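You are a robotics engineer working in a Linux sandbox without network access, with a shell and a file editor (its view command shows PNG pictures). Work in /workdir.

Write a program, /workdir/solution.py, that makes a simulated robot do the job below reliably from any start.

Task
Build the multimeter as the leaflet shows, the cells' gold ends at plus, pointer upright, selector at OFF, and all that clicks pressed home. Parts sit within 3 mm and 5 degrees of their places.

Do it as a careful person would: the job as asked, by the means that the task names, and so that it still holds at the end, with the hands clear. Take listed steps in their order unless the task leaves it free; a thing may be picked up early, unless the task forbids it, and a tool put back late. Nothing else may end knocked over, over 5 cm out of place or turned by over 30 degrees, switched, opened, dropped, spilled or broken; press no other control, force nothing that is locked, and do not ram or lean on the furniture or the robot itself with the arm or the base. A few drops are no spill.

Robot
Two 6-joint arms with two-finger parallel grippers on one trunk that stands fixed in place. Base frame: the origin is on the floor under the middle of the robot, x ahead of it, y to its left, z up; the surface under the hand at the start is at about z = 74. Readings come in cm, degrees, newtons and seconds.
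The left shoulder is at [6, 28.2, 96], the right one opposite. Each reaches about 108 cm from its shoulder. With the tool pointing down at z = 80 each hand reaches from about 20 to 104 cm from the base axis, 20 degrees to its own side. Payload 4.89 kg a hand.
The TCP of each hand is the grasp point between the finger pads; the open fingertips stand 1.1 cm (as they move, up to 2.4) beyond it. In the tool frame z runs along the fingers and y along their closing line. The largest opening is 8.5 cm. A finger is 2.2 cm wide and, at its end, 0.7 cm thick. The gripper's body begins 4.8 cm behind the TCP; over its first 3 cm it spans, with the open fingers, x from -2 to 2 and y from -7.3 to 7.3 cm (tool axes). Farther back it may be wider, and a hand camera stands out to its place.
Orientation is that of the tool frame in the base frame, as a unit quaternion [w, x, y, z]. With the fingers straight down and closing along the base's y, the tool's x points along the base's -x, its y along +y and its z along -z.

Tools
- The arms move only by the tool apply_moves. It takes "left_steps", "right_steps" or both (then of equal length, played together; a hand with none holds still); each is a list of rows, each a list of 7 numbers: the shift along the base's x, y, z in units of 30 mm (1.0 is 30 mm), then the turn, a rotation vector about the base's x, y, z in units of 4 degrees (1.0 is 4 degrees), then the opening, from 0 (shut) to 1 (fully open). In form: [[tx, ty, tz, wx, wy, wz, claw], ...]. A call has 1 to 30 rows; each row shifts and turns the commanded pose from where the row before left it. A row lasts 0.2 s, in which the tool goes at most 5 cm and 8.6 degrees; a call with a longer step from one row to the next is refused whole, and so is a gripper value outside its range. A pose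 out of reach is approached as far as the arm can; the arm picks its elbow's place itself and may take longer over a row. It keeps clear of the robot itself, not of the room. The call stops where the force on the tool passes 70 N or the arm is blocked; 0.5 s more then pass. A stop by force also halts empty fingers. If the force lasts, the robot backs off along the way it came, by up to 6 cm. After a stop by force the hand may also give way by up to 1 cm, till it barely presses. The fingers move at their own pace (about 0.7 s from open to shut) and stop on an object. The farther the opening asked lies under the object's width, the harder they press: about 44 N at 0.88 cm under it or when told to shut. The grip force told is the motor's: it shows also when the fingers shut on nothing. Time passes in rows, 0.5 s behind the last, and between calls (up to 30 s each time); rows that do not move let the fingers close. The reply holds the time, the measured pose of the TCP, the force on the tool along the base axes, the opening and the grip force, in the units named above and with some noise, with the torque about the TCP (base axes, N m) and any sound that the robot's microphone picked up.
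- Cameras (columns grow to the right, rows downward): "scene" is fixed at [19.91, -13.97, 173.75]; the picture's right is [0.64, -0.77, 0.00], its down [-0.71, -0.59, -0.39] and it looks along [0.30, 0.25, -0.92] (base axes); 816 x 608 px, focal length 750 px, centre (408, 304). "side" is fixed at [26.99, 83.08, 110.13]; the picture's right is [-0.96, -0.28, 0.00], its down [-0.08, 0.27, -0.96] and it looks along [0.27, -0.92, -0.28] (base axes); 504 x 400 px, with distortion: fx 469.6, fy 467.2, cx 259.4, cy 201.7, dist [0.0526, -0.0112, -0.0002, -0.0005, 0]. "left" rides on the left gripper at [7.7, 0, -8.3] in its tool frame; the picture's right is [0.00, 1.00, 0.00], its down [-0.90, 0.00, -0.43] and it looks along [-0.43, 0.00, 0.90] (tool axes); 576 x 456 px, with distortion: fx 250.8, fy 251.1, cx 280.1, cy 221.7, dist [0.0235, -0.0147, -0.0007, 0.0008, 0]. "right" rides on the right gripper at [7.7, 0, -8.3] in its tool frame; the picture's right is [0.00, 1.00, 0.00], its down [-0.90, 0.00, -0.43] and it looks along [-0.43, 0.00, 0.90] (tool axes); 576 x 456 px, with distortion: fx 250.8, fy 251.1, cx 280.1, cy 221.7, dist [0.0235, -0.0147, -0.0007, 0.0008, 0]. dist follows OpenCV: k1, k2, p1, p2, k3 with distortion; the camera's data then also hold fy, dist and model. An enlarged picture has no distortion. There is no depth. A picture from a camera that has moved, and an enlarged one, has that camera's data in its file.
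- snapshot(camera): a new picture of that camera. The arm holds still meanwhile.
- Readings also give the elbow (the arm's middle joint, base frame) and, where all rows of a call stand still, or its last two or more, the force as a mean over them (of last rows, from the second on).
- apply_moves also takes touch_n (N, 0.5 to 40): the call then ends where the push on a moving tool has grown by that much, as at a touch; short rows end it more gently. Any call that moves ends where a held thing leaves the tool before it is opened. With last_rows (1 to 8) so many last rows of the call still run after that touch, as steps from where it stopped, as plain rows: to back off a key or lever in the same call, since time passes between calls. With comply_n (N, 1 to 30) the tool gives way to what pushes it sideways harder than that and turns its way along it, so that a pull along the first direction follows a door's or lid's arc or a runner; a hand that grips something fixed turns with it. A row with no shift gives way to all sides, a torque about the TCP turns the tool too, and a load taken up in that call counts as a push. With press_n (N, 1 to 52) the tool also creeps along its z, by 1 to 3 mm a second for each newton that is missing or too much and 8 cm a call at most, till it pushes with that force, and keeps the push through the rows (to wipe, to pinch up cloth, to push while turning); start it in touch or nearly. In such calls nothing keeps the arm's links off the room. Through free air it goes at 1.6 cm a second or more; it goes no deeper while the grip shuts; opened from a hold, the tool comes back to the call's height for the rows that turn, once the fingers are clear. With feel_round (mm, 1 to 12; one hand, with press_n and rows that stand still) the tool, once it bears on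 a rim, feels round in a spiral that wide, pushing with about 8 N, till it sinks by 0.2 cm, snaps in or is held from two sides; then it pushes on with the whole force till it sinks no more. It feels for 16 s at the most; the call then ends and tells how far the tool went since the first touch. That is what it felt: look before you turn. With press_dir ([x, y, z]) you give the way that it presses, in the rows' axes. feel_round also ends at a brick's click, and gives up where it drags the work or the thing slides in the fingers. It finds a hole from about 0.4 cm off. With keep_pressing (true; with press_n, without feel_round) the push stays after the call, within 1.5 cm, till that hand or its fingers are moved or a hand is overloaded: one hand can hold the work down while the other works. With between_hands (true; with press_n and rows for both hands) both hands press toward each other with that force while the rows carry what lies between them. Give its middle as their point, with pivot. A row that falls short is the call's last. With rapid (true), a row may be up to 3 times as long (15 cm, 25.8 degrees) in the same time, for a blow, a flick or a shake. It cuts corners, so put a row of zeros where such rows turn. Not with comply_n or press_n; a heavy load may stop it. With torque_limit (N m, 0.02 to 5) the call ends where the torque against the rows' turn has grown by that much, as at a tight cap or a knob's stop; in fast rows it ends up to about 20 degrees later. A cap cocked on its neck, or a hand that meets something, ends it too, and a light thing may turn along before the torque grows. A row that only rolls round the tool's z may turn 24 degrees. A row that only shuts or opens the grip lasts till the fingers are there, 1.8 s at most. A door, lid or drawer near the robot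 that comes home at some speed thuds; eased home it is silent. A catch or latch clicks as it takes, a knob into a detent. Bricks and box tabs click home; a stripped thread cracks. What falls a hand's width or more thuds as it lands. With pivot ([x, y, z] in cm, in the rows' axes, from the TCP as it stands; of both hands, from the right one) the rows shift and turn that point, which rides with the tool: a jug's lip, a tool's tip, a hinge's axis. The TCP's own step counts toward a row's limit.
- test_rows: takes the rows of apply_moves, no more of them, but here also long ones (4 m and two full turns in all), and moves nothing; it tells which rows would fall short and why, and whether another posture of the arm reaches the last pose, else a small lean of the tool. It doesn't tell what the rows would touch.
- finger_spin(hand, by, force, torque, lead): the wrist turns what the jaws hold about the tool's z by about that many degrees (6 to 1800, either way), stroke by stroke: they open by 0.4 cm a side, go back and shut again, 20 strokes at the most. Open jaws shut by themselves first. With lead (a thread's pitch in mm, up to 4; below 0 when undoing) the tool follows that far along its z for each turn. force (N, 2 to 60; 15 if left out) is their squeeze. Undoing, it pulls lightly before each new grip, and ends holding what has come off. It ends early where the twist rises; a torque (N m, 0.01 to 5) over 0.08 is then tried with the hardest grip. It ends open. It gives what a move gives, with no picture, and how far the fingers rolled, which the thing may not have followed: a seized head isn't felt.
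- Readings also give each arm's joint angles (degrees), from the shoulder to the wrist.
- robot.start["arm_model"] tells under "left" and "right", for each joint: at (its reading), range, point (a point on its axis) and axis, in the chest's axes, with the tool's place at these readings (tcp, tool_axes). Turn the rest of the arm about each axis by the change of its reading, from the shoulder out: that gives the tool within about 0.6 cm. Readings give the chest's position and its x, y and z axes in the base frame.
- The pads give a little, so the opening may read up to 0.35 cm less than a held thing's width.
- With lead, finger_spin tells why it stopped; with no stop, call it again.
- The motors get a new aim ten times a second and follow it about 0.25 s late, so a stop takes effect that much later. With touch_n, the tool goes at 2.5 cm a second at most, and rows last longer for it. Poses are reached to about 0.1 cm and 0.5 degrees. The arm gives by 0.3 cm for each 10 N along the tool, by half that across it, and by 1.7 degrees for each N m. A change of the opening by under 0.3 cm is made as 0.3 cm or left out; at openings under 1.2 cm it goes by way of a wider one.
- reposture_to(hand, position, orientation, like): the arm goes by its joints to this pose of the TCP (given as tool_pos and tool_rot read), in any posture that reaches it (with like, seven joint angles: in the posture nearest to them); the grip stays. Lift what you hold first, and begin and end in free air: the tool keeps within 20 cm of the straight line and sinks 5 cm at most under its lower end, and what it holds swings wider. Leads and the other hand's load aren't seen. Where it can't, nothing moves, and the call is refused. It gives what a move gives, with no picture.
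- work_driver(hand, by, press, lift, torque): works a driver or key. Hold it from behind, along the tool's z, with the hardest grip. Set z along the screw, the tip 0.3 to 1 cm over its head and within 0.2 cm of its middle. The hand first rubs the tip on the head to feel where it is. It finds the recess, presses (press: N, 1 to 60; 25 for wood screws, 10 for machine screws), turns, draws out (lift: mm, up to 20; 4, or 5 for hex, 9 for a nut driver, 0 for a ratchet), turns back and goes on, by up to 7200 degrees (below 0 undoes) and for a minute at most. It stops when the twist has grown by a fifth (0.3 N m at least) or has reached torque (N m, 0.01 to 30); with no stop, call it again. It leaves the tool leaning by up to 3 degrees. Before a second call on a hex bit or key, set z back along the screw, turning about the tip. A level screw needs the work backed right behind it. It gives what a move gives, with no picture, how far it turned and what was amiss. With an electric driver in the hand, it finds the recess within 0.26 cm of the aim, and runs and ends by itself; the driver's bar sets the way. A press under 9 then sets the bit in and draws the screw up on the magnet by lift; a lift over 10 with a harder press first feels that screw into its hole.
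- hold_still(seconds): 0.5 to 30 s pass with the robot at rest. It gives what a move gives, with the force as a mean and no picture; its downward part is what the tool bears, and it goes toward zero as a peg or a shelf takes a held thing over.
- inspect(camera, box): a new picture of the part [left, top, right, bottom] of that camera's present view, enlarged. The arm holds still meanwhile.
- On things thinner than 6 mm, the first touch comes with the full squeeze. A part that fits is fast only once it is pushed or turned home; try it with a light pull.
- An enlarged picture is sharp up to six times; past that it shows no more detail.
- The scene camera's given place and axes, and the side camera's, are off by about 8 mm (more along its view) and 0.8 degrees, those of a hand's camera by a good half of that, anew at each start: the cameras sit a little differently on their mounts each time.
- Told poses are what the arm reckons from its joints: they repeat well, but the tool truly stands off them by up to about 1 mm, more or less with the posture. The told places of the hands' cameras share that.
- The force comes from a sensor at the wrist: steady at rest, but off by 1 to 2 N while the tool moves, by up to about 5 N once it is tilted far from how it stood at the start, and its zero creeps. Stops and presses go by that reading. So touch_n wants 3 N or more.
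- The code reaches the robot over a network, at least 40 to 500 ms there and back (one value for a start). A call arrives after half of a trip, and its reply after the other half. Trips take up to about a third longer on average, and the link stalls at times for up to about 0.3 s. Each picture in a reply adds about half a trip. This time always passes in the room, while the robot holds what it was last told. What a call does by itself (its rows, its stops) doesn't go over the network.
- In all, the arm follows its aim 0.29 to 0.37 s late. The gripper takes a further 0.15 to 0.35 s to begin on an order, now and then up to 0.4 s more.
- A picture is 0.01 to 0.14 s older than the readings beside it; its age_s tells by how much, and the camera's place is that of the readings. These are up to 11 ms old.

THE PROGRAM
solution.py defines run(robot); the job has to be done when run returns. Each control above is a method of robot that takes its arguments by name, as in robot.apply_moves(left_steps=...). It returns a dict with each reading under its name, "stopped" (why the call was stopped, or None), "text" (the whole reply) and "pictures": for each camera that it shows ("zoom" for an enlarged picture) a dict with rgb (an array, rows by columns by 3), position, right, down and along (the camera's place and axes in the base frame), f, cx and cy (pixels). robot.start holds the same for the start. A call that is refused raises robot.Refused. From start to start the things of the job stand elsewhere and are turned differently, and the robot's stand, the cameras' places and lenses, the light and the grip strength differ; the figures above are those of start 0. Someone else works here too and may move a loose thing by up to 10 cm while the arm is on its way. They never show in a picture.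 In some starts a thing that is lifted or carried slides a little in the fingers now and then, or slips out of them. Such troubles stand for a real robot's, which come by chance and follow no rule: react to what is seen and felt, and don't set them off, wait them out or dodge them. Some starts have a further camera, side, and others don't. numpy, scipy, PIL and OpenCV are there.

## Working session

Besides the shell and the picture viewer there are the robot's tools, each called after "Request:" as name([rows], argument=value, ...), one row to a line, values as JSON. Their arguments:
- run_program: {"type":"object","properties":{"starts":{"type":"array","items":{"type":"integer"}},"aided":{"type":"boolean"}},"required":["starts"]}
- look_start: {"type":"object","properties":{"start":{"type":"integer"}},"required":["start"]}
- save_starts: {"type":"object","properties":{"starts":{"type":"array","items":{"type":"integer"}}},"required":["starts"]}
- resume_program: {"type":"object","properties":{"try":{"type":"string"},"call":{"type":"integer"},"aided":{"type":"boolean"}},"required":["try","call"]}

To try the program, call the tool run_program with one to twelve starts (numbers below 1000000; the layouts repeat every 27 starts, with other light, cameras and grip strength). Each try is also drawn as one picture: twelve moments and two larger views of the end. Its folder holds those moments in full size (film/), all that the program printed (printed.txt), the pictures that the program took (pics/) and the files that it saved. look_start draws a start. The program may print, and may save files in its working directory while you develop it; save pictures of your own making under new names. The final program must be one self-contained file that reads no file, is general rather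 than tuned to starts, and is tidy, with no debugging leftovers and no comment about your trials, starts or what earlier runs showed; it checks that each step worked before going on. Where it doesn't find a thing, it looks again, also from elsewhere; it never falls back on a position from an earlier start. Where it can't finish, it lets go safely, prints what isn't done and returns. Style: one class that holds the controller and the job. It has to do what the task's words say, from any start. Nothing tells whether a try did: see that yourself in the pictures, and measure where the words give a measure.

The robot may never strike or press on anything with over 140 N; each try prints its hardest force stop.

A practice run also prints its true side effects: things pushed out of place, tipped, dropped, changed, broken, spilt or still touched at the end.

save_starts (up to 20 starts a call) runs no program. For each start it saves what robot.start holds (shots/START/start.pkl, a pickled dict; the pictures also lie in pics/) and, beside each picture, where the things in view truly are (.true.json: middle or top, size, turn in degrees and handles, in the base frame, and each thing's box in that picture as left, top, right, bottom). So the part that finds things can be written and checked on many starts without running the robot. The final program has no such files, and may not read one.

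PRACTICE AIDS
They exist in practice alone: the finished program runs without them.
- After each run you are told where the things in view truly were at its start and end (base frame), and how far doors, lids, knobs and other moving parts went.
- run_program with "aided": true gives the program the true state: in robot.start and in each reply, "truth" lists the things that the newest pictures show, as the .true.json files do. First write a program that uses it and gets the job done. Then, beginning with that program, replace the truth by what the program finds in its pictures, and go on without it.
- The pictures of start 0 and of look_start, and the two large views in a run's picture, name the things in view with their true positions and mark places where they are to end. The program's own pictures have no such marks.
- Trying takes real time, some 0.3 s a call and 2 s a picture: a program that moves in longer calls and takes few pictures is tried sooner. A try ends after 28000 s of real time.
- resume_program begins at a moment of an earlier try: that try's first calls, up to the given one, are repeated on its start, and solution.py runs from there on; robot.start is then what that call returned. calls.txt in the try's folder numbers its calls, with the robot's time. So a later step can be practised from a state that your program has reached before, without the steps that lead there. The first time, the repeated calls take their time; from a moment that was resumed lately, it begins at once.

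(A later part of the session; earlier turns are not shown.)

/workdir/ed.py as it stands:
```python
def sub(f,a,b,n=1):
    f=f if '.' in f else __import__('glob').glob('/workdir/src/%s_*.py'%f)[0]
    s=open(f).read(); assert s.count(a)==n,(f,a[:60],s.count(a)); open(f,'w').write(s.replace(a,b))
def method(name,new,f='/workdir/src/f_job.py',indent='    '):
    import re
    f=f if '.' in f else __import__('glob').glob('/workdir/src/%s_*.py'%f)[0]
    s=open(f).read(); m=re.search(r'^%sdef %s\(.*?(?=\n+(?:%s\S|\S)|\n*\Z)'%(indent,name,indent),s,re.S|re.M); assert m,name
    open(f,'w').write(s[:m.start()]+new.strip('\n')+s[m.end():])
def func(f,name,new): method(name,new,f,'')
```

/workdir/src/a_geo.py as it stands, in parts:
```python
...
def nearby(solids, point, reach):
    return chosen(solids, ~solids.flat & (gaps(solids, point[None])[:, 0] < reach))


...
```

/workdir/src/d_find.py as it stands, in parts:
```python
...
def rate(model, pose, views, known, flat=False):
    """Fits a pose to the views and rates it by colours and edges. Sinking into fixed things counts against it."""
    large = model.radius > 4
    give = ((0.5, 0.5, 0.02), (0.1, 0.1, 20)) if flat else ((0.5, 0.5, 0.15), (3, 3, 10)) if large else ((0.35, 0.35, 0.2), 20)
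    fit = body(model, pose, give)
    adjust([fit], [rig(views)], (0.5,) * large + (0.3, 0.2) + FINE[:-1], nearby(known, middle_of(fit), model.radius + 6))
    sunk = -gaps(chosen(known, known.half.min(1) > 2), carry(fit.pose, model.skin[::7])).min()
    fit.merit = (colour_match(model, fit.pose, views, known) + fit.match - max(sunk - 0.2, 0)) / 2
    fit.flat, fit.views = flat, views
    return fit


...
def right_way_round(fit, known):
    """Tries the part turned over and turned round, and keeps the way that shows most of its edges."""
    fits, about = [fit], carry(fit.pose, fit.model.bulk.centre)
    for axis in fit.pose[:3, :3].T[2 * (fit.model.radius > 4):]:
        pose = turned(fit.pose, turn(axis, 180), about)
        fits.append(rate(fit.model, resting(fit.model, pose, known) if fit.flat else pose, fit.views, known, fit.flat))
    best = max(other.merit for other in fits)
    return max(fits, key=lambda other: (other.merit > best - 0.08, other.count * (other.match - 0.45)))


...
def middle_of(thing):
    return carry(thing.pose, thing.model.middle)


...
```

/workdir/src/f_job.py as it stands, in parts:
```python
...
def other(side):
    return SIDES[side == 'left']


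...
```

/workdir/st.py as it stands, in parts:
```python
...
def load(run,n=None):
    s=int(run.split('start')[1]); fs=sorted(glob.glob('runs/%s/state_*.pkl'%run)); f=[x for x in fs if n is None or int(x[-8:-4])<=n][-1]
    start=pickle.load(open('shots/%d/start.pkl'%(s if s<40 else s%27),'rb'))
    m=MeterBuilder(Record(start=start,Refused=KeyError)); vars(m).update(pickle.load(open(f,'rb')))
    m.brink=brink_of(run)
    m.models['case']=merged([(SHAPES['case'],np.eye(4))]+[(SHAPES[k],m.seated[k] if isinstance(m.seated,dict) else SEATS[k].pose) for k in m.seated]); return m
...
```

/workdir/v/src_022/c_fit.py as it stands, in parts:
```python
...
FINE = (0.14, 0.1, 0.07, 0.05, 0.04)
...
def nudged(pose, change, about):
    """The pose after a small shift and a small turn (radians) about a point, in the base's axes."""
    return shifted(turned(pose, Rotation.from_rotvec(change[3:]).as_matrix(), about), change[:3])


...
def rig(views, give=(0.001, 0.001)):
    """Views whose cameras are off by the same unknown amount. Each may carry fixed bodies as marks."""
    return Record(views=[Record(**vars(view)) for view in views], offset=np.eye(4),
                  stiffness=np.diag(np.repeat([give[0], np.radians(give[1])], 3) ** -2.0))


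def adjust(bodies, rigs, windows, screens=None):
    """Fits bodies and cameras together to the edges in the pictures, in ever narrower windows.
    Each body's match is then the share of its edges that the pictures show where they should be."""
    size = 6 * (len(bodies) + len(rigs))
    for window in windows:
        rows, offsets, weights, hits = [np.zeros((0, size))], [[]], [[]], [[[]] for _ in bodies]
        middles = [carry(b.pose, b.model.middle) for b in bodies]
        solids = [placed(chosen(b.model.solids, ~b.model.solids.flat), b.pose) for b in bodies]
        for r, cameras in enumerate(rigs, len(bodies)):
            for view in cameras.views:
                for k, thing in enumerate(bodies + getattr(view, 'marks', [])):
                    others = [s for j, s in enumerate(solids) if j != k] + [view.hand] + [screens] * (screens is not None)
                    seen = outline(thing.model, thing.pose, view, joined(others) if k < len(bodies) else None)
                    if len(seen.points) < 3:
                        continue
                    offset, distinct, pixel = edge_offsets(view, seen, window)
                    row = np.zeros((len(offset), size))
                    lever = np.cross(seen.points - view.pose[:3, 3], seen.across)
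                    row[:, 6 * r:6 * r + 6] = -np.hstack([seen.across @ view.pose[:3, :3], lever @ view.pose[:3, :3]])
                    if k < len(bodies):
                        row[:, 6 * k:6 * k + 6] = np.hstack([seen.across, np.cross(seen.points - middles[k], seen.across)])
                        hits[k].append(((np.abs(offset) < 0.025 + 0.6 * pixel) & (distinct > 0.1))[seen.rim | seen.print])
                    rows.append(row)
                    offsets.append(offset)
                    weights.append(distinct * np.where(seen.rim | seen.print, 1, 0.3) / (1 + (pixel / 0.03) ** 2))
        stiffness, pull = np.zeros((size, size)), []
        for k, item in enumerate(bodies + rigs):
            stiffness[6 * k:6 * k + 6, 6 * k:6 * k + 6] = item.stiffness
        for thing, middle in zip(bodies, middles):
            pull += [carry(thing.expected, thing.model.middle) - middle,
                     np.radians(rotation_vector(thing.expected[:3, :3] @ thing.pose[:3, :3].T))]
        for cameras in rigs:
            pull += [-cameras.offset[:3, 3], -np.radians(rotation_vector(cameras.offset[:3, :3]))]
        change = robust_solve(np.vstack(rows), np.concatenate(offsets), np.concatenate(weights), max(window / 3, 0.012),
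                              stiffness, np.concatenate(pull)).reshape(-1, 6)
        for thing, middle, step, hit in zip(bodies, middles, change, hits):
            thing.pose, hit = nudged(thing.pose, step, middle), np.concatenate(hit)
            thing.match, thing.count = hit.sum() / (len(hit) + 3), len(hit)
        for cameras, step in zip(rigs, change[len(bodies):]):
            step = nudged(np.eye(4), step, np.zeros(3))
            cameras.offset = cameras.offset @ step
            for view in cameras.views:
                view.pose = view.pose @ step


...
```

```bash
cd /workdir; export OMP_NUM_THREADS=1; cat > e1.py <<'E'
from ed import *
sub('c','''        rows, offsets, weights, hits = [np.zeros((0, size))], [[]], [[]], [[[]] for _ in bodies]
''','''        rows, offsets, weights, hits = [np.zeros((0, size))], [[]], [[]], [[np.zeros((2, 0))] for _ in bodies]
''')
sub('c','''                        hits[k].append(((np.abs(offset) < 0.025 + 0.6 * pixel) & (distinct > 0.1))[seen.rim | seen.print])
''','''                        hit = (np.abs(offset) < 0.025 + 0.6 * pixel) & (distinct > 0.1)
                        hits[k].append(np.array([hit, seen.print])[:, seen.rim | seen.print])
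''')
sub('c','''        for thing, middle, step, hit in zip(bodies, middles, change, hits):
            thing.pose, hit = nudged(thing.pose, step, middle), np.concatenate(hit)
            thing.match, thing.count = hit.sum() / (len(hit) + 3), len(hit)
''','''        for thing, middle, step, found in zip(bodies, middles, change, hits):
            hit, printed = np.hstack(found)
            thing.pose, thing.count = nudged(thing.pose, step, middle), len(hit)
            thing.match, thing.support = hit.sum() / (len(hit) + 3), np.sum((hit - 0.4) * (1 + 2 * printed))
''')
sub('c','''    Each body's match is then the share of its edges that the pictures show where they should be."""''','''    Each body's match is then the share of its edges that the pictures show where they should be;
    its support weighs those shown against those missing, marks and holes most."""''')
sub('d','other.count * (other.match - 0.45)))','other.support))')
sub('d','(other.merit > best - 0.08,','(other.merit > best - 0.1,')
sub('d','''    adjust([fit], [rig(views)], (0.5,) * large + (0.3, 0.2) + FINE[:-1], nearby(known, middle_of(fit), model.radius + 6))
''','''    rigs = [rig([view], (0.03, 0.03)) for view in views]
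    adjust([fit], rigs, (0.5,) * large + (0.3, 0.2) + FINE[:-1], nearby(known, middle_of(fit), model.radius + 6))
''')
E
python3 e1.py; time python3 t21.py $(for s in 0 3 4 8 9 10 12 13 19 21 22 23; do echo "$s:*"; done) | sed 's/^022_//'; python3 - <<'E'
import pickle,numpy as np
R=pickle.load(open('v/t21.pkl','rb'))
for k in dict.fromkeys(r['k'] for r in R):
    a=np.array([r['merit'] for r in R if r['k']==k and r['had'] and (not r['v'] or r['v'][0]<.3)]); print(k,len(a),np.percentile(a,[0,15,50]).round(2),end=' | ')
E
```

```text
0:0521 pointer m0.97/0.96 t0  truth - chg 0.03/180 1s
0:0540 pointer m0.53/0.52 t68 L truth - chg 1.77/179 wasNOT 2s
0:0546 pointer m0.92/0.88 t90  truth - chg 0.23/89 2s
0:0559 pointer m0.35/0.26 t0  truth - chg 2.61/67 wasNOT 4s
0:0565 pointer m0.88/0.82 t90  truth - chg 0.22/10 2s
3:0085 second_cell m-0.03/0.41 t180  truth 35.79/90 chg 1.78/90 wasNOT 1s
3:0091 second_cell m-0.04/0.32 t90  truth 39.34/0 chg 7.70/140 wasNOT 1s
3:0113 second_cell m-0.12/0.26 t180  truth 35.86/90 chg 1.94/90 wasNOT 1s
3:0241 movement m0.60/0.96 t0  truth - chg 0.01/0 3s
3:0526 rotor m-0.36/0.08 t90  truth 1.73/90 chg 1.63/90 wasNOT 0s
8:0190 movement m0.59/0.95 t0  truth - chg 0.02/0 3s
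8:0638 window m0.79/0.99 t15 L truth - chg 2.75/17 wasNOT 4s
8:0644 window m0.80/0.99 t15 L truth - chg 2.75/17 wasNOT 5s
8:0666 window m0.76/0.98 t15 L truth - chg 1.20/15 wasNOT 5s
8:0688 window m0.77/0.98 t15 L truth - chg 1.19/15 wasNOT 5s
8:0694 window m0.77/0.98 t15 L truth - chg 1.19/15 wasNOT 5s
8:0700 window m0.76/0.97 t14 L truth - chg 1.20/14 wasNOT 6s
8:0722 window m0.76/0.99 t15 L truth - chg 1.20/15 wasNOT 5s
8:0744 window m0.75/0.97 t15 L truth - chg 1.21/15 wasNOT 9s
8:0750 window m0.76/0.98 t15 L truth - chg 1.18/15 wasNOT 5s
8:0756 window m0.77/0.98 t14 L truth - chg 1.21/14 wasNOT 6s
8:0778 window m0.77/0.98 t15 L truth - chg 1.09/15 wasNOT 8s
8:0800 window m0.76/0.98 t15 L truth - chg 1.20/15 wasNOT 5s
8:0806 window m0.76/0.98 t15 L truth - chg 1.20/15 wasNOT 6s
8:0812 window m0.77/0.98 t15 L truth - chg 1.21/15 wasNOT 6s
8:0834 window m0.77/0.98 t15 L truth - chg 1.19/15 wasNOT 6s
8:0856 window m0.76/0.98 t15 L truth - chg 1.19/15 wasNOT 6s
8:0862 window m0.76/0.98 t15 L truth - chg 1.20/15 wasNOT 6s
8:0868 window m0.77/0.98 t15 L truth - chg 1.21/15 wasNOT 6s
8:0890 window m0.76/0.98 t15 L truth - chg 1.19/15 wasNOT 5s
8:0912 window m0.77/0.98 t15 L truth - chg 1.20/15 wasNOT 6s
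8:0918 window m0.76/0.98 t15 L truth - chg 1.21/15 wasNOT 6s
8:0924 window m0.75/0.97 t15 L truth - chg 1.22/15 wasNOT 6s
8:0946 window m0.76/0.99 t15 L truth - chg 1.21/15 wasNOT 6s
8:0968 window m0.76/0.98 t15 L truth - chg 1.21/15 wasNOT 6s
9:0082 second_cell m0.89/0.96 t76 L truth 0.07/14 chg 0.07/0 1s
9:0481 fuse m0.79/0.84 t108 L truth 0.08/18 chg 0.01/6 3s
9:0854 black_jack m0.08/0.34 t90  truth 3.54/0 chg 2.32/33 wasNOT 0s
10:0397 fuse m-0.50/0.00 t90  truth 5.60/0 chg 1.30/47 wasNOT 0s
12:0142 movement m-0.43/0.03 t90  truth - chg 2.38/116 wasNOT 1s
12:0554 pointer m0.39/0.32 t90  truth - chg 2.37/166 wasNOT 3s
12:0560 pointer m0.97/0.97 t90  truth - chg 0.23/90 2s
12:0574 pointer m0.98/0.98 t90  truth - chg 0.34/15 3s
12:0775 red_jack m0.42/0.96 t90  truth 18.31/0 chg 0.00/2 2s
12:0819 red_jack m0.16/0.98 t1 L truth 31.68/89 chg 0.12/1 wasNOT 1s
12:0825 red_jack m0.21/0.57 t109 L truth 36.91/19 chg 5.37/110 2s
12:0856 red_jack m0.16/0.98 t1 L truth 31.79/89 chg 0.73/179 1s
12:0875 red_jack m0.35/0.94 t90  truth 24.94/0 chg 0.00/0 2s
12:0922 red_jack m0.15/0.98 t1 L truth 31.88/89 chg 0.12/0 wasNOT 1s
12:0928 red_jack m0.35/0.00 t52 L truth 37.04/38 chg 5.30/51 3s
12:0959 red_jack m0.16/0.98 t1 L truth 32.03/89 chg 0.02/1 1s
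13:0355 buzzer m-0.50/0.00 t180  truth 5.18/0 chg 0.21/1 wasNOT 0s
13:0601 panel m0.53/0.63 t0  truth 41.92/0 chg 0.00/0 2s
13:0672 panel m0.54/0.62 t0  truth 41.82/0 chg 0.00/0 2s
13:0735 panel m0.57/0.63 t0  truth 42.07/0 chg 0.00/0 2s
13:0743 panel m0.57/0.63 t0  truth 42.07/0 chg 0.00/0 2s
13:0808 panel m0.57/0.60 t0  truth 42.03/0 chg 0.02/0 2s
13:0878 panel m0.59/0.63 t0  truth 41.64/0 chg 0.00/0 2s
19:0164 movement m-0.48/0.10 t180  truth - chg 2.42/180 wasNOT 1s
19:0170 movement m0.73/0.83 t0  truth - chg 6.49/8 wasNOT 4s
21:0084 second_cell m-0.03/0.40 t0  truth 38.11/90 chg 3.42/90 wasNOT 1s
21:0090 second_cell m0.25/0.48 t90  truth 41.24/0 chg 1.69/159 1s
21:0096 second_cell m0.40/0.62 t142 L truth 43.09/52 chg 2.06/89 4s
21:0109 second_cell m0.35/0.66 t152 L truth 43.14/62 chg 2.40/77 2s
21:0122 second_cell m0.35/0.64 t157 L truth 42.90/67 chg 1.32/110 3s
21:0136 second_cell m0.34/0.65 t155 L truth 43.21/65 chg 2.52/81 3s
21:0151 second_cell m0.12/0.40 t180  truth 43.23/90 chg 2.38/87 2s
21:0164 second_cell m0.39/0.65 t141 L truth 42.76/51 chg 2.12/129 3s
23:0160 movement m-0.44/0.11 t90  truth - chg 3.40/158 wasNOT 1s
23:0810 black_jack m0.49/0.83 t0  truth 0.08/0 chg 0.02/4 3s
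317 mean t 1.8420237652510876
first_cell 12 [0.84 0.86 0.91] | second_cell 11 [0.86 0.88 0.9 ] | movement 26 [0.59 0.63 0.79] | battery 11 [0.92 0.94 0.96] | board 16 [0.72 0.77 0.78] | trimmer 30 [0.71 0.78 0.86] | buzzer 17 [0.78 0.82 0.92] | fuse 14 [0.63 0.67 0.71] | rotor 14 [0.63 0.66 0.77] | scale 11 [0.89 0.91 0.94] | pointer 22 [0.85 0.9  0.94] | panel 10 [0.85 0.89 0.91] | window 9 [0.82 0.9  0.92] | cover 8 [0.8  0.9  0.92] | red_jack 9 [0.84 0.87 0.91] | black_jack 10 [0.49 0.77 0.87] | wheel 16 [0.75 0.86 0.88] | selector 6 [0.67 0.68 0.73] | 
real	4m55.665s
user	9m9.718s
sys	0m1.736s
```

```bash
cd /workdir; wc -l src/*.py dev.py; cat src/f_job.py
```

```text
   211 src/a_geo.py
   134 src/b_kit.py
   222 src/c_fit.py
   380 src/d_find.py
   242 src/e_plan.py
   714 src/f_job.py
   108 dev.py
  2011 total


# ---------------------------------------------------------------- the job

def seat(place, entry, engaged, top, straddle=0.0, closing=Y, axes=np.eye(3), clicks=True):
    """A part's place in the case. It first meets the meter at the height entry over that, and has
    found its way in below the height engaged. It is pressed at top, the fingers apart by straddle."""
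    return Record(pose=frame(place, axes), entry=entry, engaged=engaged, top=np.add(place, top),
                  straddle=straddle, closing=closing, clicks=clicks)


ALONG_X = turn(Y, 90)
# The leaflet's steps, in order.
SEATS = dict(
    first_cell=seat((-2.68, -6.85, 1.42), 1.3, 0.6, (0, 0, 0.72), axes=ALONG_X),
    second_cell=seat((2.72, -6.85, 1.42), 1.3, 0.6, (0, 0, 0.72), axes=ALONG_X),
    movement=seat((0, 4.6, 0.4), 0.55, 0.4, (0, 0, 1.6), 1.3, X),
    battery=seat((0, -4.5, 0.4), 0.65, 0.45, (0, 0, 2.6), clicks=False),
    board=seat((0, 0, 1.2), 0.75, 0.52, (-0.3, 0, 0.31), 1.3),
    trimmer=seat((2.7, 0, 1.5), 0.4, 0.28, (0, 0, 2.98)),
    buzzer=seat((-3.1, -1.0, 1.5), 0.4, 0.28, (0, 0, 1.4)),
    fuse=seat((-3.45, 1.2, 2.2), 0.4, 0.5, (0, 0, 0.28), axes=ALONG_X),
    rotor=seat((-0.3, 0, 1.5), 3.0, 2.5, (0, 0, 1.2), 1.3, clicks=False),
    scale=seat((0, 5.6, 2.2), 0.9, 0.45, (0, 0.7, 0.25), clicks=False),
    pointer=seat((0, 4.2, 2.45), 0.65, 0.45, (0, 0, 0.9)),
    panel=seat((0, 0, 0.4), 4.1, 0.4, (1.1, 0, 3.2), closing=X),
    window=seat((0, 5.6, 0.4), 3.3, 0.4, (0, 0, 4.35)),
    cover=seat((0, -5.6, 0.4), 3.3, 0.4, (0, 0, 4.3)),
    red_jack=seat((4.6, 1.3, 2.9), 0.7, 0.5, (0, 0, 1.9)),
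    black_jack=seat((4.6, -1.3, 2.9), 0.7, 0.5, (0, 0, 1.9)),
    wheel=seat((2.7, 0, 3.6), 0.9, 0.6, (0, 0, 1.4)),
    selector=seat((-0.3, 0, 3.6), 0.9, 0.6, (0, 0, 2.12)))
SIDES = ('left', 'right')
DOWN = turn(Y, 180)
TABLE_HEIGHT = 74


def other(side):
    return SIDES[side == 'left']


def rows_along(start, poses, opening, pace, twist=8):
    """Rows that lead through the poses, each of so many cm and degrees at the most."""
    rows = []
    for pose in poses:
        shift, spin = pose[:3, 3] - start[:3, 3], rotation_vector(pose[:3, :3] @ start[:3, :3].T)
        count = int(np.ceil(max(np.linalg.norm(shift) / pace, np.linalg.norm(spin) / twist, 0.1)))
        rows += [np.r_[shift / 3 / count, spin / 4 / count, opening].tolist()] * count
        start = pose
    return rows


def camera_pose(picture):
    axes = np.array([picture[key] for key in ('right', 'down', 'along')]).T
    return frame(picture['position'], Rotation.from_matrix(axes).as_matrix())


def over(point, height, yaw=0):
    """The pose of a downward tool whose camera stands this high over the point."""
    axes = turn(Z, yaw) @ DOWN
    return frame(point + height * Z - axes @ CAMERA, axes)


def upright(pose, height):
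    return frame((*pose[:2, 3], height), swing(pose[:3, 2], Z) @ pose[:3, :3])


def nearest_equivalent(kind, goal, pose):
    """Of the poses that are as good as the goal, the one closest to the given pose."""
    goals = goal @ symmetries(kind)
    goal = goals[np.argmax(np.sum(goals[:, :3, :3] * pose[:3, :3], (1, 2)))]
    if FOLDS.get(kind, 1) > 4:
        return shifted(turned(pose, swing(pose[:3, 2], goal[:3, 2]), pose[:3, 3]), (goal - pose)[:3, 3])
    return goal


def drawn_back(tool, width, kind, pose):
    """The tool moved up, with the pads sliding past the part, till the fingertips are clear of it."""
    way = Z - tool[2, 1] * tool[:3, 1]
    rise = carry(pose, SHAPES[kind].skin)[:, 2].max() + 1.7 - carry(tool, tip_reach(width) * Z)[2]
    return shifted(tool, rise / way[2] * way)


class MeterBuilder:
    """Finds the kit's parts with the hand cameras and fits them one by one. While one hand sets a
    part in, the other one looks on from the side. A step that goes wrong raises a RuntimeError."""

    def __init__(self, robot):
        self.robot, self.readings = robot, robot.start
        self.hands = {}
        for side in SIDES:
            picture = robot.start['pictures'][side]
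            self.hands[side] = Record(
                chain=arm_chain(robot.start, side), camera=inverse(self.tool(side)) @ camera_pose(picture),
                mount=np.eye(4), focal=picture['f'], centre=np.array([picture['cx'], picture['cy']]),
                size=np.array(picture['rgb'].shape[1::-1]), tint=None, opening=1.0, load=None, tried=[])
        self.bench = self.leaflet = self.brink = None
        self.models, self.parts, self.seated = dict(SHAPES), {}, {}
        self.clicked, self.presses, self.trouble = False, 0, None

    # ------------------------------------------------------------ readings and what is known of the room

    def tool(self, side):
        return tool_pose(self.readings, side)

    def width(self, side):
        return float(np.clip(self.readings[side + '_width'], 0, FULL_WIDTH))

    def gripping(self, side):
        return self.readings[side + '_finger_force'] > 6

    def held_pose(self, side):
        return self.tool(side) @ inverse(self.hands[side].load.hold)

    def arm(self, side):
        chain = self.hands[side].chain
        return posture(chain, np.array(self.readings[side + '_joint angles'])[chain.real])

    def gripper(self, side):
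        return placed(stack(gripper_solids(self.width(side))), self.tool(side))

    def arm_solids(self, side):
        return whole_arm(Record(points=self.arm(side).points, tool=self.tool(side)), self.width(side))

    def solids(self, *without):
        return joined([room_solids(self.bench, self.leaflet, self.brink)] + [
            placed(self.models[kind].solids, pose) for kind, pose in self.parts.items() if kind not in without])

    def middle(self, kind):
        return carry(self.parts[kind], self.models[kind].middle)

    def side_of(self, point):
        return SIDES[int(carry(inverse(self.bench), point)[0] > 0)]

    def seat_of(self, kind):
        return self.parts['case'] @ SEATS[kind].pose

    def misfit(self, kind, pose):
        """How far a part with this pose is from sitting in its place."""
        goal = nearest_equivalent(kind, self.seat_of(kind), pose)
        shift, spin = (pose - goal)[:3, 3], rotation_vector(pose[:3, :3] @ goal[:3, :3].T)
        return Record(aside=np.linalg.norm(shift[:2]), height=shift[2], lean=np.linalg.norm(spin[:2]), yaw=abs(spin[2]))

    # ------------------------------------------------------------ moving

    def play(self, rows, **options):
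        """Plays rows for one or both hands. Tells why the robot stopped early, if it did."""
        length = max(len(some) for some in rows.values())
        steps = {side + '_steps': some + [[0.0] * 6 + some[-1][6:]] * (length - len(some)) for side, some in rows.items()}
        for first in range(0, length, 30):
            self.readings = self.robot.apply_moves(**{key: some[first:first + 30] for key, some in steps.items()}, **options)
            for sound in re.findall('snap|click|pop', ' '.join(re.findall('heard.*', self.readings['text']))):
                self.clicked = sound != 'pop'
            if any(self.hands[side].load and not self.gripping(side) for side in rows):
                raise RuntimeError('the part left the fingers')
            if 'out of reach' in self.readings['text']:
                raise RuntimeError('a pose was out of reach')
            if self.readings['stopped']:
                return self.readings['stopped']
        return None

    def follow(self, paths, pace=4.5):
        stop = self.play({side: rows_along(self.tool(side), poses, self.hands[side].opening, pace)
                          for side, poses in paths.items()})
        if stop:
            raise RuntimeError(stop)

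    def rise(self, side, height):
        self.follow({side: [shifted(self.tool(side), height * Z)]}, 0.6)

    def stay(self, side, rows=1, **options):
        self.play({side: [[0] * 6 + [self.hands[side].opening]] * rows}, **options)

    def set_width(self, side, width):
        self.hands[side].opening = float(np.clip(width / FULL_WIDTH, 0, 1))
        self.stay(side)

    def push(self, side, force, **options):
        self.stay(side, 5, press_n=force, press_dir=[0, 0, -1], **options)

    def ease(self, side):
        """Takes back what the arm has given way under a push."""
        for _ in range(2):
            force = self.readings[side + '_contact_force'][2]
            if force > 5:
                self.play({side: rows_along(np.eye(4), [frame(0.028 * force * Z)], self.hands[side].opening, 0.5)})

    def lower(self, side, goal, gentle=0.0):
        """Goes straight down to the goal, the last stretch slowly, and tells how far short it stopped.
        Only a second stop at the same place shows for sure that something is in the way."""
        opening, short = self.hands[side].opening, np.inf
        while True:
            back = (self.tool(side) - goal)[:3, 3]
            brink = shifted(goal, unit(back) * min(gentle, np.linalg.norm(back)))
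            rows = rows_along(self.tool(side), [brink], opening, 0.5) + rows_along(brink, [goal], opening, 0.1)
            if not self.play({side: rows}, touch_n=5):
                return 0.0
            before, short = short, (self.tool(side) - goal)[2, 3]
            if before - short < 0.08:
                return short

    def route(self, side, goal):
        """The lowest free way to the goal: up, across and down."""
        hand, start, here = self.hands[side], self.tool(side), self.arm(side)
        there = posture_for(hand.chain, goal)
        if there is None:
            return None
        count = 2 + int(max(np.linalg.norm((goal - start)[:2, 3]) / 3, np.abs(there.angles - here.angles).max() / 15))
        shares = np.linspace(0, 1, count)
        headings = [posture(hand.chain, here.angles + share * (there.angles - here.angles)).tool[:3, :3] for share in shares]
        headings[0], headings[-1] = start[:3, :3], goal[:3, :3]
        partner = self.arm_solids(other(side))
        solids = joined([self.solids(hand.load and hand.load.kind), partner])
        solids, width = chosen(solids, ~solids.flat), (self.width(side) + hand.opening * FULL_WIDTH) / 2
        cargo = carry(inverse(hand.load.hold), SHAPES[hand.load.kind].skin[::3]) if hand.load else np.zeros((1, 3))

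        def free(poses, solids):
            arm = here
            for pose in poses:
                arm = posture_for(hand.chain, pose, arm.angles)
                if not arm or clearance(arm, width, 0, solids, 0.9) < 0 or gaps(solids, carry(pose, cargo)).min() < 0.9:
                    return False
            return True

        for rise in (0, 1, 2, 3.5, 5.5, 8, 12, 17, 23):
            height = max(start[2, 3], goal[2, 3]) + rise
            across = [frame((*(start + share * (goal - start))[:2, 3], height), axes) for share, axes in zip(shares, headings)]
            legs = [[shifted(end, lift * Z) for lift in np.arange(4, height - end[2, 3], 4)] for end in (start, goal)]
            if free(across, solids) and all(free(leg, partner) for leg in legs):
                return across[:1] + across + across[-1:] + [goal]
        return None

    def in_reach(self, side, path):
        rows = rows_along(self.tool(side), path[::-1 - len(path) // 30][::-1], self.hands[side].opening, 400, 181)
        return 'short' not in self.robot.test_rows(**{side + '_steps': rows})['text']

    def travel(self, side, goals):
        """Moves a hand to the first of the goals to which there is a free way, and tells which that is."""
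        for goal in goals:
            path = self.route(side, goal)
            if path and self.in_reach(side, path):
                self.follow({side: path}, 2.0 if self.hands[side].load else 4.5)
                return goal
        raise RuntimeError(f'no free way for the {side} hand')

    def parking_places(self, side):
        return [frame(carry(self.bench, (x * PAIR[side == 'right'], -5, z)), DOWN) for x, z in ((39, 30), (33, 38))]

    def park(self, side):
        places = self.parking_places(side)
        if all(np.linalg.norm((self.tool(side) - place)[:3, 3]) > 2 for place in places):
            self.travel(side, places)

    # ------------------------------------------------------------ looking

    def picture(self, side, corners):
        hand = self.hands[side]
        shot = self.robot.inspect(camera=side, box=[int(round(v)) for v in corners])['pictures']['zoom']
        view = Record(side=side, pose=camera_pose(shot) @ hand.mount, focal=shot['f'], centre=np.array([shot['cx'], shot['cy']]),
                      image=cv2.GaussianBlur(shot['rgb'].astype('f4'), (0, 0), 0.8),
                      hand=joined([self.gripper(side), self.arm_solids(other(side))]))
        if hand.tint is not None:
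            view.white = mat_colour(view, hand.tint)
        return view

    def look(self, side, point, half):
        """An enlarged picture that shows about so far on each side of the point."""
        hand = self.hands[side]
        whole = Record(pose=self.tool(side) @ hand.camera @ hand.mount, focal=hand.focal, centre=hand.centre)
        depth = (point - whole.pose[:3, 3]) @ whole.pose[:3, 2]
        extent = hand.size / 2 * np.clip(half * hand.focal / depth / (hand.size[1] / 2), 1 / 6, 0.99)
        middle = np.clip(pixels(whole, point), extent, hand.size - extent)
        return self.picture(side, [*(middle - extent), *(middle + extent)])

    def look_twice(self, kind, half):
        """Pictures of a part's place from straight above and from the side where most of it shows."""
        point, skin = self.middle(kind), carry(self.parts[kind], self.models[kind].skin[::5])
        side, screens = self.side_of(point), nearby(self.solids(kind), point, half + 6)
        self.park(other(side))
        self.hands[side].opening = 1.0

        def hidden(shift):
            eye = point + shift + 20 * Z
            return round(8 * np.mean(depths(screens, eye, skin + 0.2 * Z - eye).min(0) < 1))

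        outward = PAIR[side == 'left'] * Y
        self.travel(side, [over(point + shift, 20) for shift in sorted((12 * outward, -12 * outward, -11 * X), key=hidden)])
        aslant = self.look(side, point, half)
        self.travel(side, [over(point, height, yaw) for height in (20, 25) for yaw in (0, 50, -50)])
        return [self.look(side, point, half), aslant]

    def survey(self, height=33, yaw=75):
        """Pictures of the whole bench from above, half of them with the hands turned round."""
        views = []
        for x, y, way in ((-28, -13, -1), (-9, -13, -1), (-9, 5, 1), (-28, 5, 1)):
            paths = {}
            for side, beside in zip(SIDES, (0, 37)):
                goal = over(carry(self.bench, (x + beside, y, 0)), height, way * yaw)
                turning = np.trace(goal[:3, :3] @ self.tool(side)[:3, :3].T) < 1
                paths[side] = [frame((goal + self.tool(side))[:3, 3] / 2, DOWN)] * bool(turning) + [goal]
< truncated lines 310-441 >
... """What a plan for this hand has to mind, the other arm in its parking place included."""
        hand, partner = self.hands[side], posture_for(self.hands[other(side)].chain, self.parking_places(other(side))[0])
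        return Record(chain=hand.chain, tried=hand.tried,
                      solids=joined([solids, whole_arm(partner or self.arm(other(side)), FULL_WIDTH)]))

    def plan(self, kind):
        """A transfer that brings the part to its seat or, failing that, to where it lies more handily."""
        model, pose, goal = SHAPES[kind], self.parts[kind], self.seat_of(kind)
        solids = self.solids(kind)
        workers = {side: self.worker(side, chosen(solids, ~solids.flat)) for side in SIDES}
        up, pinned = goal[2, :3], kind.endswith('jack')
        tilt = min(angle_between(same[2, :3], up) for same in pose @ symmetries(kind))

        def seats(_):
            lifts = [lift for lift in (0, 0.15, 0.3) if lift < SEATS[kind].entry - 0.15]
            poses = np.array([shifted(same, lift * Z) for lift in lifts for same in goal @ symmetries(kind)])
            return poses, np.repeat(2 * np.array(lifts), len(poses) // len(lifts)), 2.0

        def rests(grasp):
            closing, stand = grasp.axes[:, 1], swing(up, Z)
            ways = [(stand @ turn(closing, a), 0.012 * abs(a)) for a in (0, -12, 12, -24, 24) if not pinned]
            ways += [(stand @ turn(closing, a), 1.5 if tilt > 110 or pinned else 3.0) for a in (-105, -90, 90, 105) if tilt > 55 or pinned]
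            ways += [(swing(pose[2, :3], Z), 3.0)]
            poses = np.array([rests_at(model, spot, axes) for axes, _ in ways]).reshape(-1, 4, 4)
            awkward = 0.15 * (1 - poses[:, :3, :3] @ up @ unit(carry(self.bench, -12 * Y) - spot + X / 100))
            return poses, np.repeat([cost for _, cost in ways], len(poses) // len(ways)) + awkward, 1.0

        plan = (tilt < 55 or pinned) and plan_transfer(kind, pose, seats, solids, workers)
        if plan:
            return Record(**vars(plan), final=True)
        spot = free_spot(self.bench, solids, self.middle(kind))
        plan = plan_transfer(kind, pose, rests, solids, workers)
        if plan is None:
            raise RuntimeError('no grip was found')
        return Record(**vars(plan), final=False)

    def pick(self, kind, plan, views):
        side, model, hand = plan.side, SHAPES[kind], self.hands[plan.side]
        screens = nearby(self.solids(kind), self.middle(kind), model.radius + 16)
        spare = next((spare for spare in (0.6, 0.45, 0.3)
                      if clearance(plan.take.arm, plan.width, spare, screens) > min(plan.take.gap, 0.25) - 0.05), SPARE)
        self.park(other(side))
        hand.opening = (plan.width + 2 * spare) / FULL_WIDTH
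        self.travel(side, [drawn_back(plan.take.part @ plan.hold, plan.width, kind, plan.take.part)])
        view = self.look(side, self.middle(kind), model.radius + 1.5)
        thing, still_there = (body(model, plan.take.part, ((0.2, 0.2, 0.1), (1, 1, 5))) for _ in range(2))
        adjust([still_there], [rig([view])], FINE, screens)
        if still_there.count > 25 and still_there.match < 0.3:
            raise RuntimeError('the part is not where it was')
        adjust([thing], [rig([view])] + [rig([earlier], (0.03, 0.1)) for earlier in views], FINE, screens)
        self.parts[kind], goal = thing.pose, thing.pose @ plan.hold
        self.follow({side: [drawn_back(goal, plan.width, kind, thing.pose)]})
        short = self.lower(side, goal, 0.6)
        if short > 0.3:
            raise RuntimeError('something is in the way of the fingers')
        if short:
            self.rise(side, 0.12)
        self.set_width(side, plan.width - 0.4)
        if not self.gripping(side) or abs(self.width(side) - plan.width + 0.05) > 0.3:
            raise RuntimeError('the fingers did not close on the part')
        missed = (inverse(goal) @ self.tool(side))[:3, 3] * (1, 0, 1)
        hand.load = Record(kind=kind, hold=plan.hold @ frame(missed), width=plan.width, origin=thing.pose)
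        self.rise(side, 2.0)

    def release(self, side):
        """Opens the fingers a little and draws them up."""
        hand, load = self.hands[side], self.hands[side].load
        self.parts[load.kind], hand.load = self.held_pose(side), None
        self.set_width(side, load.width + 2 * SPARE)
        self.follow({side: [drawn_back(self.tool(side), load.width, load.kind, self.parts[load.kind])]}, 0.6)

    def put_down(self, side, pose):
        goal = pose @ self.hands[side].load.hold
        self.travel(side, [shifted(goal, 2 * Z)])
        self.lower(side, shifted(goal, -0.1 * Z), 0.6)
        self.release(side)

    # ------------------------------------------------------------ setting a part in

    def watch(self, side, kind, pose):
        """Brings the free hand to where its camera sees a part with this pose from another direction."""
        model, helper = SHAPES[kind], other(side)
        point, outward = carry(pose, model.middle), PAIR[helper == 'left']
        first = unit(carry(self.tool(side), CAMERA) - point)
        screens = joined([self.solids(kind), self.arm_solids(side)])
        screens = chosen(screens, ~screens.flat)

        def worth(way):
            eye = Record(pose=frame(point + 33 * way, swing(Z, -way)), focal=1, centre=np.full(2, 50), image=np.zeros((99, 99)))
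            shown = len(outline(model, pose, eye, screens).points) / len(model.edges.core)
            return (shown + 0.02) * np.linalg.norm(np.cross(way, first))

        def stances():
            ways = [turn(Z, bearing * outward) @ turn(Y, -slope) @ X for bearing in range(20, 141, 15) for slope in (28, 40, 55)]
            for way, roll in itertools.product(sorted(ways, key=worth, reverse=True), (0, 60, -60, 110, -110)):
                sideways = unit(np.cross(Z, way))
                axes = np.array([np.cross(sideways, -way), sideways, -way]).T @ turn(Z, roll)
                arm = posture_for(self.hands[helper].chain, frame(point + 33 * way - axes @ CAMERA, axes))
                if arm and clearance(arm, FULL_WIDTH, 0, screens) > 3:
                    yield arm.tool

        self.hands[helper].opening = 1.0
        self.travel(helper, stances())

    def sight(self, side, kind, thing):
        """Fits a part and the meter to both hands' pictures, in the frame of the working hand's camera."""
        views = [self.look(hand, middle_of(thing), thing.model.radius + 2.5) for hand in (side, other(side))]
        meter = body(self.models['case'], upright(self.parts['case'], self.bench[2, 3]), ((0.3, 0.3, 0.05), (0.1, 0.1, 1)))
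        meter, thing = fit_together(meter, thing, views)
        if meter.match < 0.45:
            del self.parts['case']
            raise RuntimeError('the case is not where it was')
        self.parts['case'] = meter.pose
        if thing.match < 0.25:
            raise RuntimeError('the part is not where it should be')
        return thing.pose, views

    def align(self, side, height):
        """Brings the held part right over its seat, at this height. The arm rounds off very short
        steps, so each correction comes with a hop."""
        load = self.hands[side].load
        for _ in range(4):
            tool, model = self.tool(side), SHAPES[load.kind]
            pose = self.sight(side, load.kind, body(model, self.held_pose(side), ((0.2, 0.1, 0.2), (1.5, 6, 1.5)), tool[:3, :3]))[0]
            load.hold = inverse(pose) @ tool
            goal = nearest_equivalent(load.kind, self.seat_of(load.kind), pose)
            self.follow({side: [shifted(goal, (height + hop) * Z) @ load.hold for hop in (0.5, 0)]}, 1.0)
            if np.linalg.norm((carry(goal, model.skin) - carry(pose, model.skin))[:, :2], axis=1).max() < 0.1:
                break
        return goal

    def insert(self, kind, plan):
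        """Sets the held part into its seat and lets go. Gives pictures of how it then sits."""
        side, load, place = plan.side, self.hands[plan.side].load, SEATS[kind]
        goal = nearest_equivalent(kind, self.seat_of(kind), plan.put.part)
        lift = (plan.put.part - goal)[2, 3]
        self.travel(side, [shifted(goal, (place.entry + 2.2) * Z) @ load.hold])
        if self.lower(side, shifted(goal, (place.entry + 0.6) * Z) @ load.hold):
            self.rise(side, 0.6)
        self.watch(side, kind, self.held_pose(side))
        for attempt in range(4):
            goal = self.align(side, place.entry + 0.3)
            if self.lower(side, shifted(goal, (lift - 0.1) * Z) @ load.hold, min(place.entry + 0.3, 1.2)) > 0.3:
                self.push(side, 10, **(dict(feel_round=1 + attempt) if attempt else {}))
                self.ease(side)
            height = self.misfit(kind, self.held_pose(side)).height
            if height < max(place.engaged, lift + 0.1):
                break
            self.rise(side, place.entry + 0.5 - height)
        else:
            raise RuntimeError('the part does not go in')
        self.release(side)
        return self.check(side, kind)

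    def check(self, side, kind):
        """Sees how the part under the hand sits now, and gives the pictures."""
        self.parts[kind], views = self.sight(side, kind, body(SHAPES[kind], self.parts[kind], (0.3, 5)))
        return views

    def engaged(self, kind):
        off = self.misfit(kind, self.parts[kind])
        indicates = kind in ('pointer', 'selector')
        return off.aside < 0.3 and off.height < SEATS[kind].engaged + 0.15 and off.lean < 15 and off.yaw < (3 if indicates else 10)

    def poise(self, kind, side):
        """Brings the fingertips over the point where the part is pressed. Gives the pose in which they touch it."""
        place, case = SEATS[kind], self.parts['case']
        peak = max(carry(self.parts[name], self.models[name].skin)[:, 2].max() for name in (kind, 'case'))
        spot = carry(case, place.top)
        headings = [upright(case, 0)[:3, :3] @ swing(Y, place.closing) @ turn(Z, yaw) @ DOWN for yaw in (0, 180)]
        headings.sort(key=lambda axes: -np.sum(axes * self.tool(side)[:3, :3]))
        self.set_width(side, place.straddle)
        above = self.travel(side, [frame((*spot[:2], peak + 1.3 + tip_reach(place.straddle)), axes) for axes in headings])
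        return shifted(above, (spot[2] - peak - 1.3) * Z)

    def attend(self, kind):
        """Brings one hand over a part in its seat and the other to watch. Tells which is over it."""
        side = self.side_of(self.middle(kind))
        self.poise(kind, side)
        self.watch(side, kind, self.parts[kind])
        return side

    def press_home(self, kind, side):
        """Presses on the part with the fingertips, ever harder till it has clicked and sinks no more, and looks at it."""
        touch, above = self.poise(kind, side), self.tool(side)
        self.lower(side, shifted(touch, -0.4 * Z), 1.0)
        for force in (14, 26, 38, 52) if SEATS[kind].clicks else (10,):
            clicked, height = self.clicked, self.tool(side)[2, 3]
            self.push(side, force)
            if clicked and height - self.tool(side)[2, 3] < 0.07:
                break
        self.ease(side)
        self.follow({side: [above]}, 0.6)
        self.set_width(side, 5)
        self.presses += 1
        self.check(side, kind)

    def home(self, kind):
        """Whether the part sits as it should. One that stays silent under the hardest press is pressed thrice."""
        low = self.engaged(kind) and self.misfit(kind, self.parts[kind]).height < (0.25 if self.presses else 0.1)
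        return low and (not SEATS[kind].clicks or self.presses >= (1 if self.clicked else 3))

    # ------------------------------------------------------------ the steps

    def fit(self, kind):
        """Finds a part, turns it the right way up, sets it in and presses it home."""
        views, side = self.locate(kind), None
        for _ in range(5):
            if self.engaged(kind):
                break
            plan = self.plan(kind)
            self.hands[plan.side].tried += [plan.take.arm.tool, plan.put.arm.tool]
            self.pick(kind, plan, views)
            self.clicked, self.presses = False, 0
            if plan.final:
                views, side = self.insert(kind, plan), plan.side
            else:
                self.put_down(plan.side, plan.put.part)
                views, side = self.locate(kind), None
        if self.engaged(kind) and not self.home(kind):
            self.press_home(kind, side or self.attend(kind))
        if not self.home(kind):
            raise RuntimeError('the part does not go home')

    def take_over(self, kind):
        """From now on the part counts as a piece of the meter."""
        pose = inverse(self.parts['case']) @ self.parts.pop(kind)
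        self.seated[kind] = SEATS[kind].pose if SEATS[kind].clicks else pose
        self.models['case'] = merged([(self.models['case'], np.eye(4)), (SHAPES[kind], self.seated[kind])])
        self.clicked, self.presses = False, 0
        for hand in self.hands.values():
            hand.tried = []

    def let_go(self, side):
        """After a mishap: puts back what the hand still holds, and lifts the hand clear."""
        hand, load = self.hands[side], self.hands[side].load
        if load and self.gripping(side):
            self.rise(side, 3.5)
            self.park(other(side))
            self.put_down(side, load.origin)
        elif load:
            self.parts[load.kind] = resting(SHAPES[load.kind], self.held_pose(side), self.solids(load.kind))
            hand.load = None
        elif self.gripping(side):
            self.set_width(side, self.width(side) + 2 * SPARE)
        if self.tool(side)[2, 3] < TABLE_HEIGHT + 13:
            self.rise(side, 4.0)

    def clear_hands(self):
        for side in sorted(SIDES, key=lambda side: not self.hands[side].load):
            self.let_go(side)

    def succeeds(self, step, tries):
        """Tries a step, clearing the hands before each new try."""
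        for attempt in range(tries):
            try:
                if attempt:
                    self.clear_hands()
                step()
                return True
            except (RuntimeError, self.robot.Refused) as trouble:
                self.trouble = trouble
        return False

    def withdraw(self):
        self.clear_hands()
        for side in SIDES:
            self.park(side)

    def build(self):
        if self.succeeds(self.get_ready, 2):
            for kind in SEATS:
                if not self.succeeds(functools.partial(self.fit, kind), 7):
                    break
                self.take_over(kind)
        if len(self.seated) < len(SEATS):
            print(f'Not done, because {self.trouble}:', ', '.join(kind for kind in SEATS if kind not in self.seated))
        if self.bench is not None:
            self.succeeds(self.withdraw, 3)


def run(robot):
    MeterBuilder(robot).build()
```

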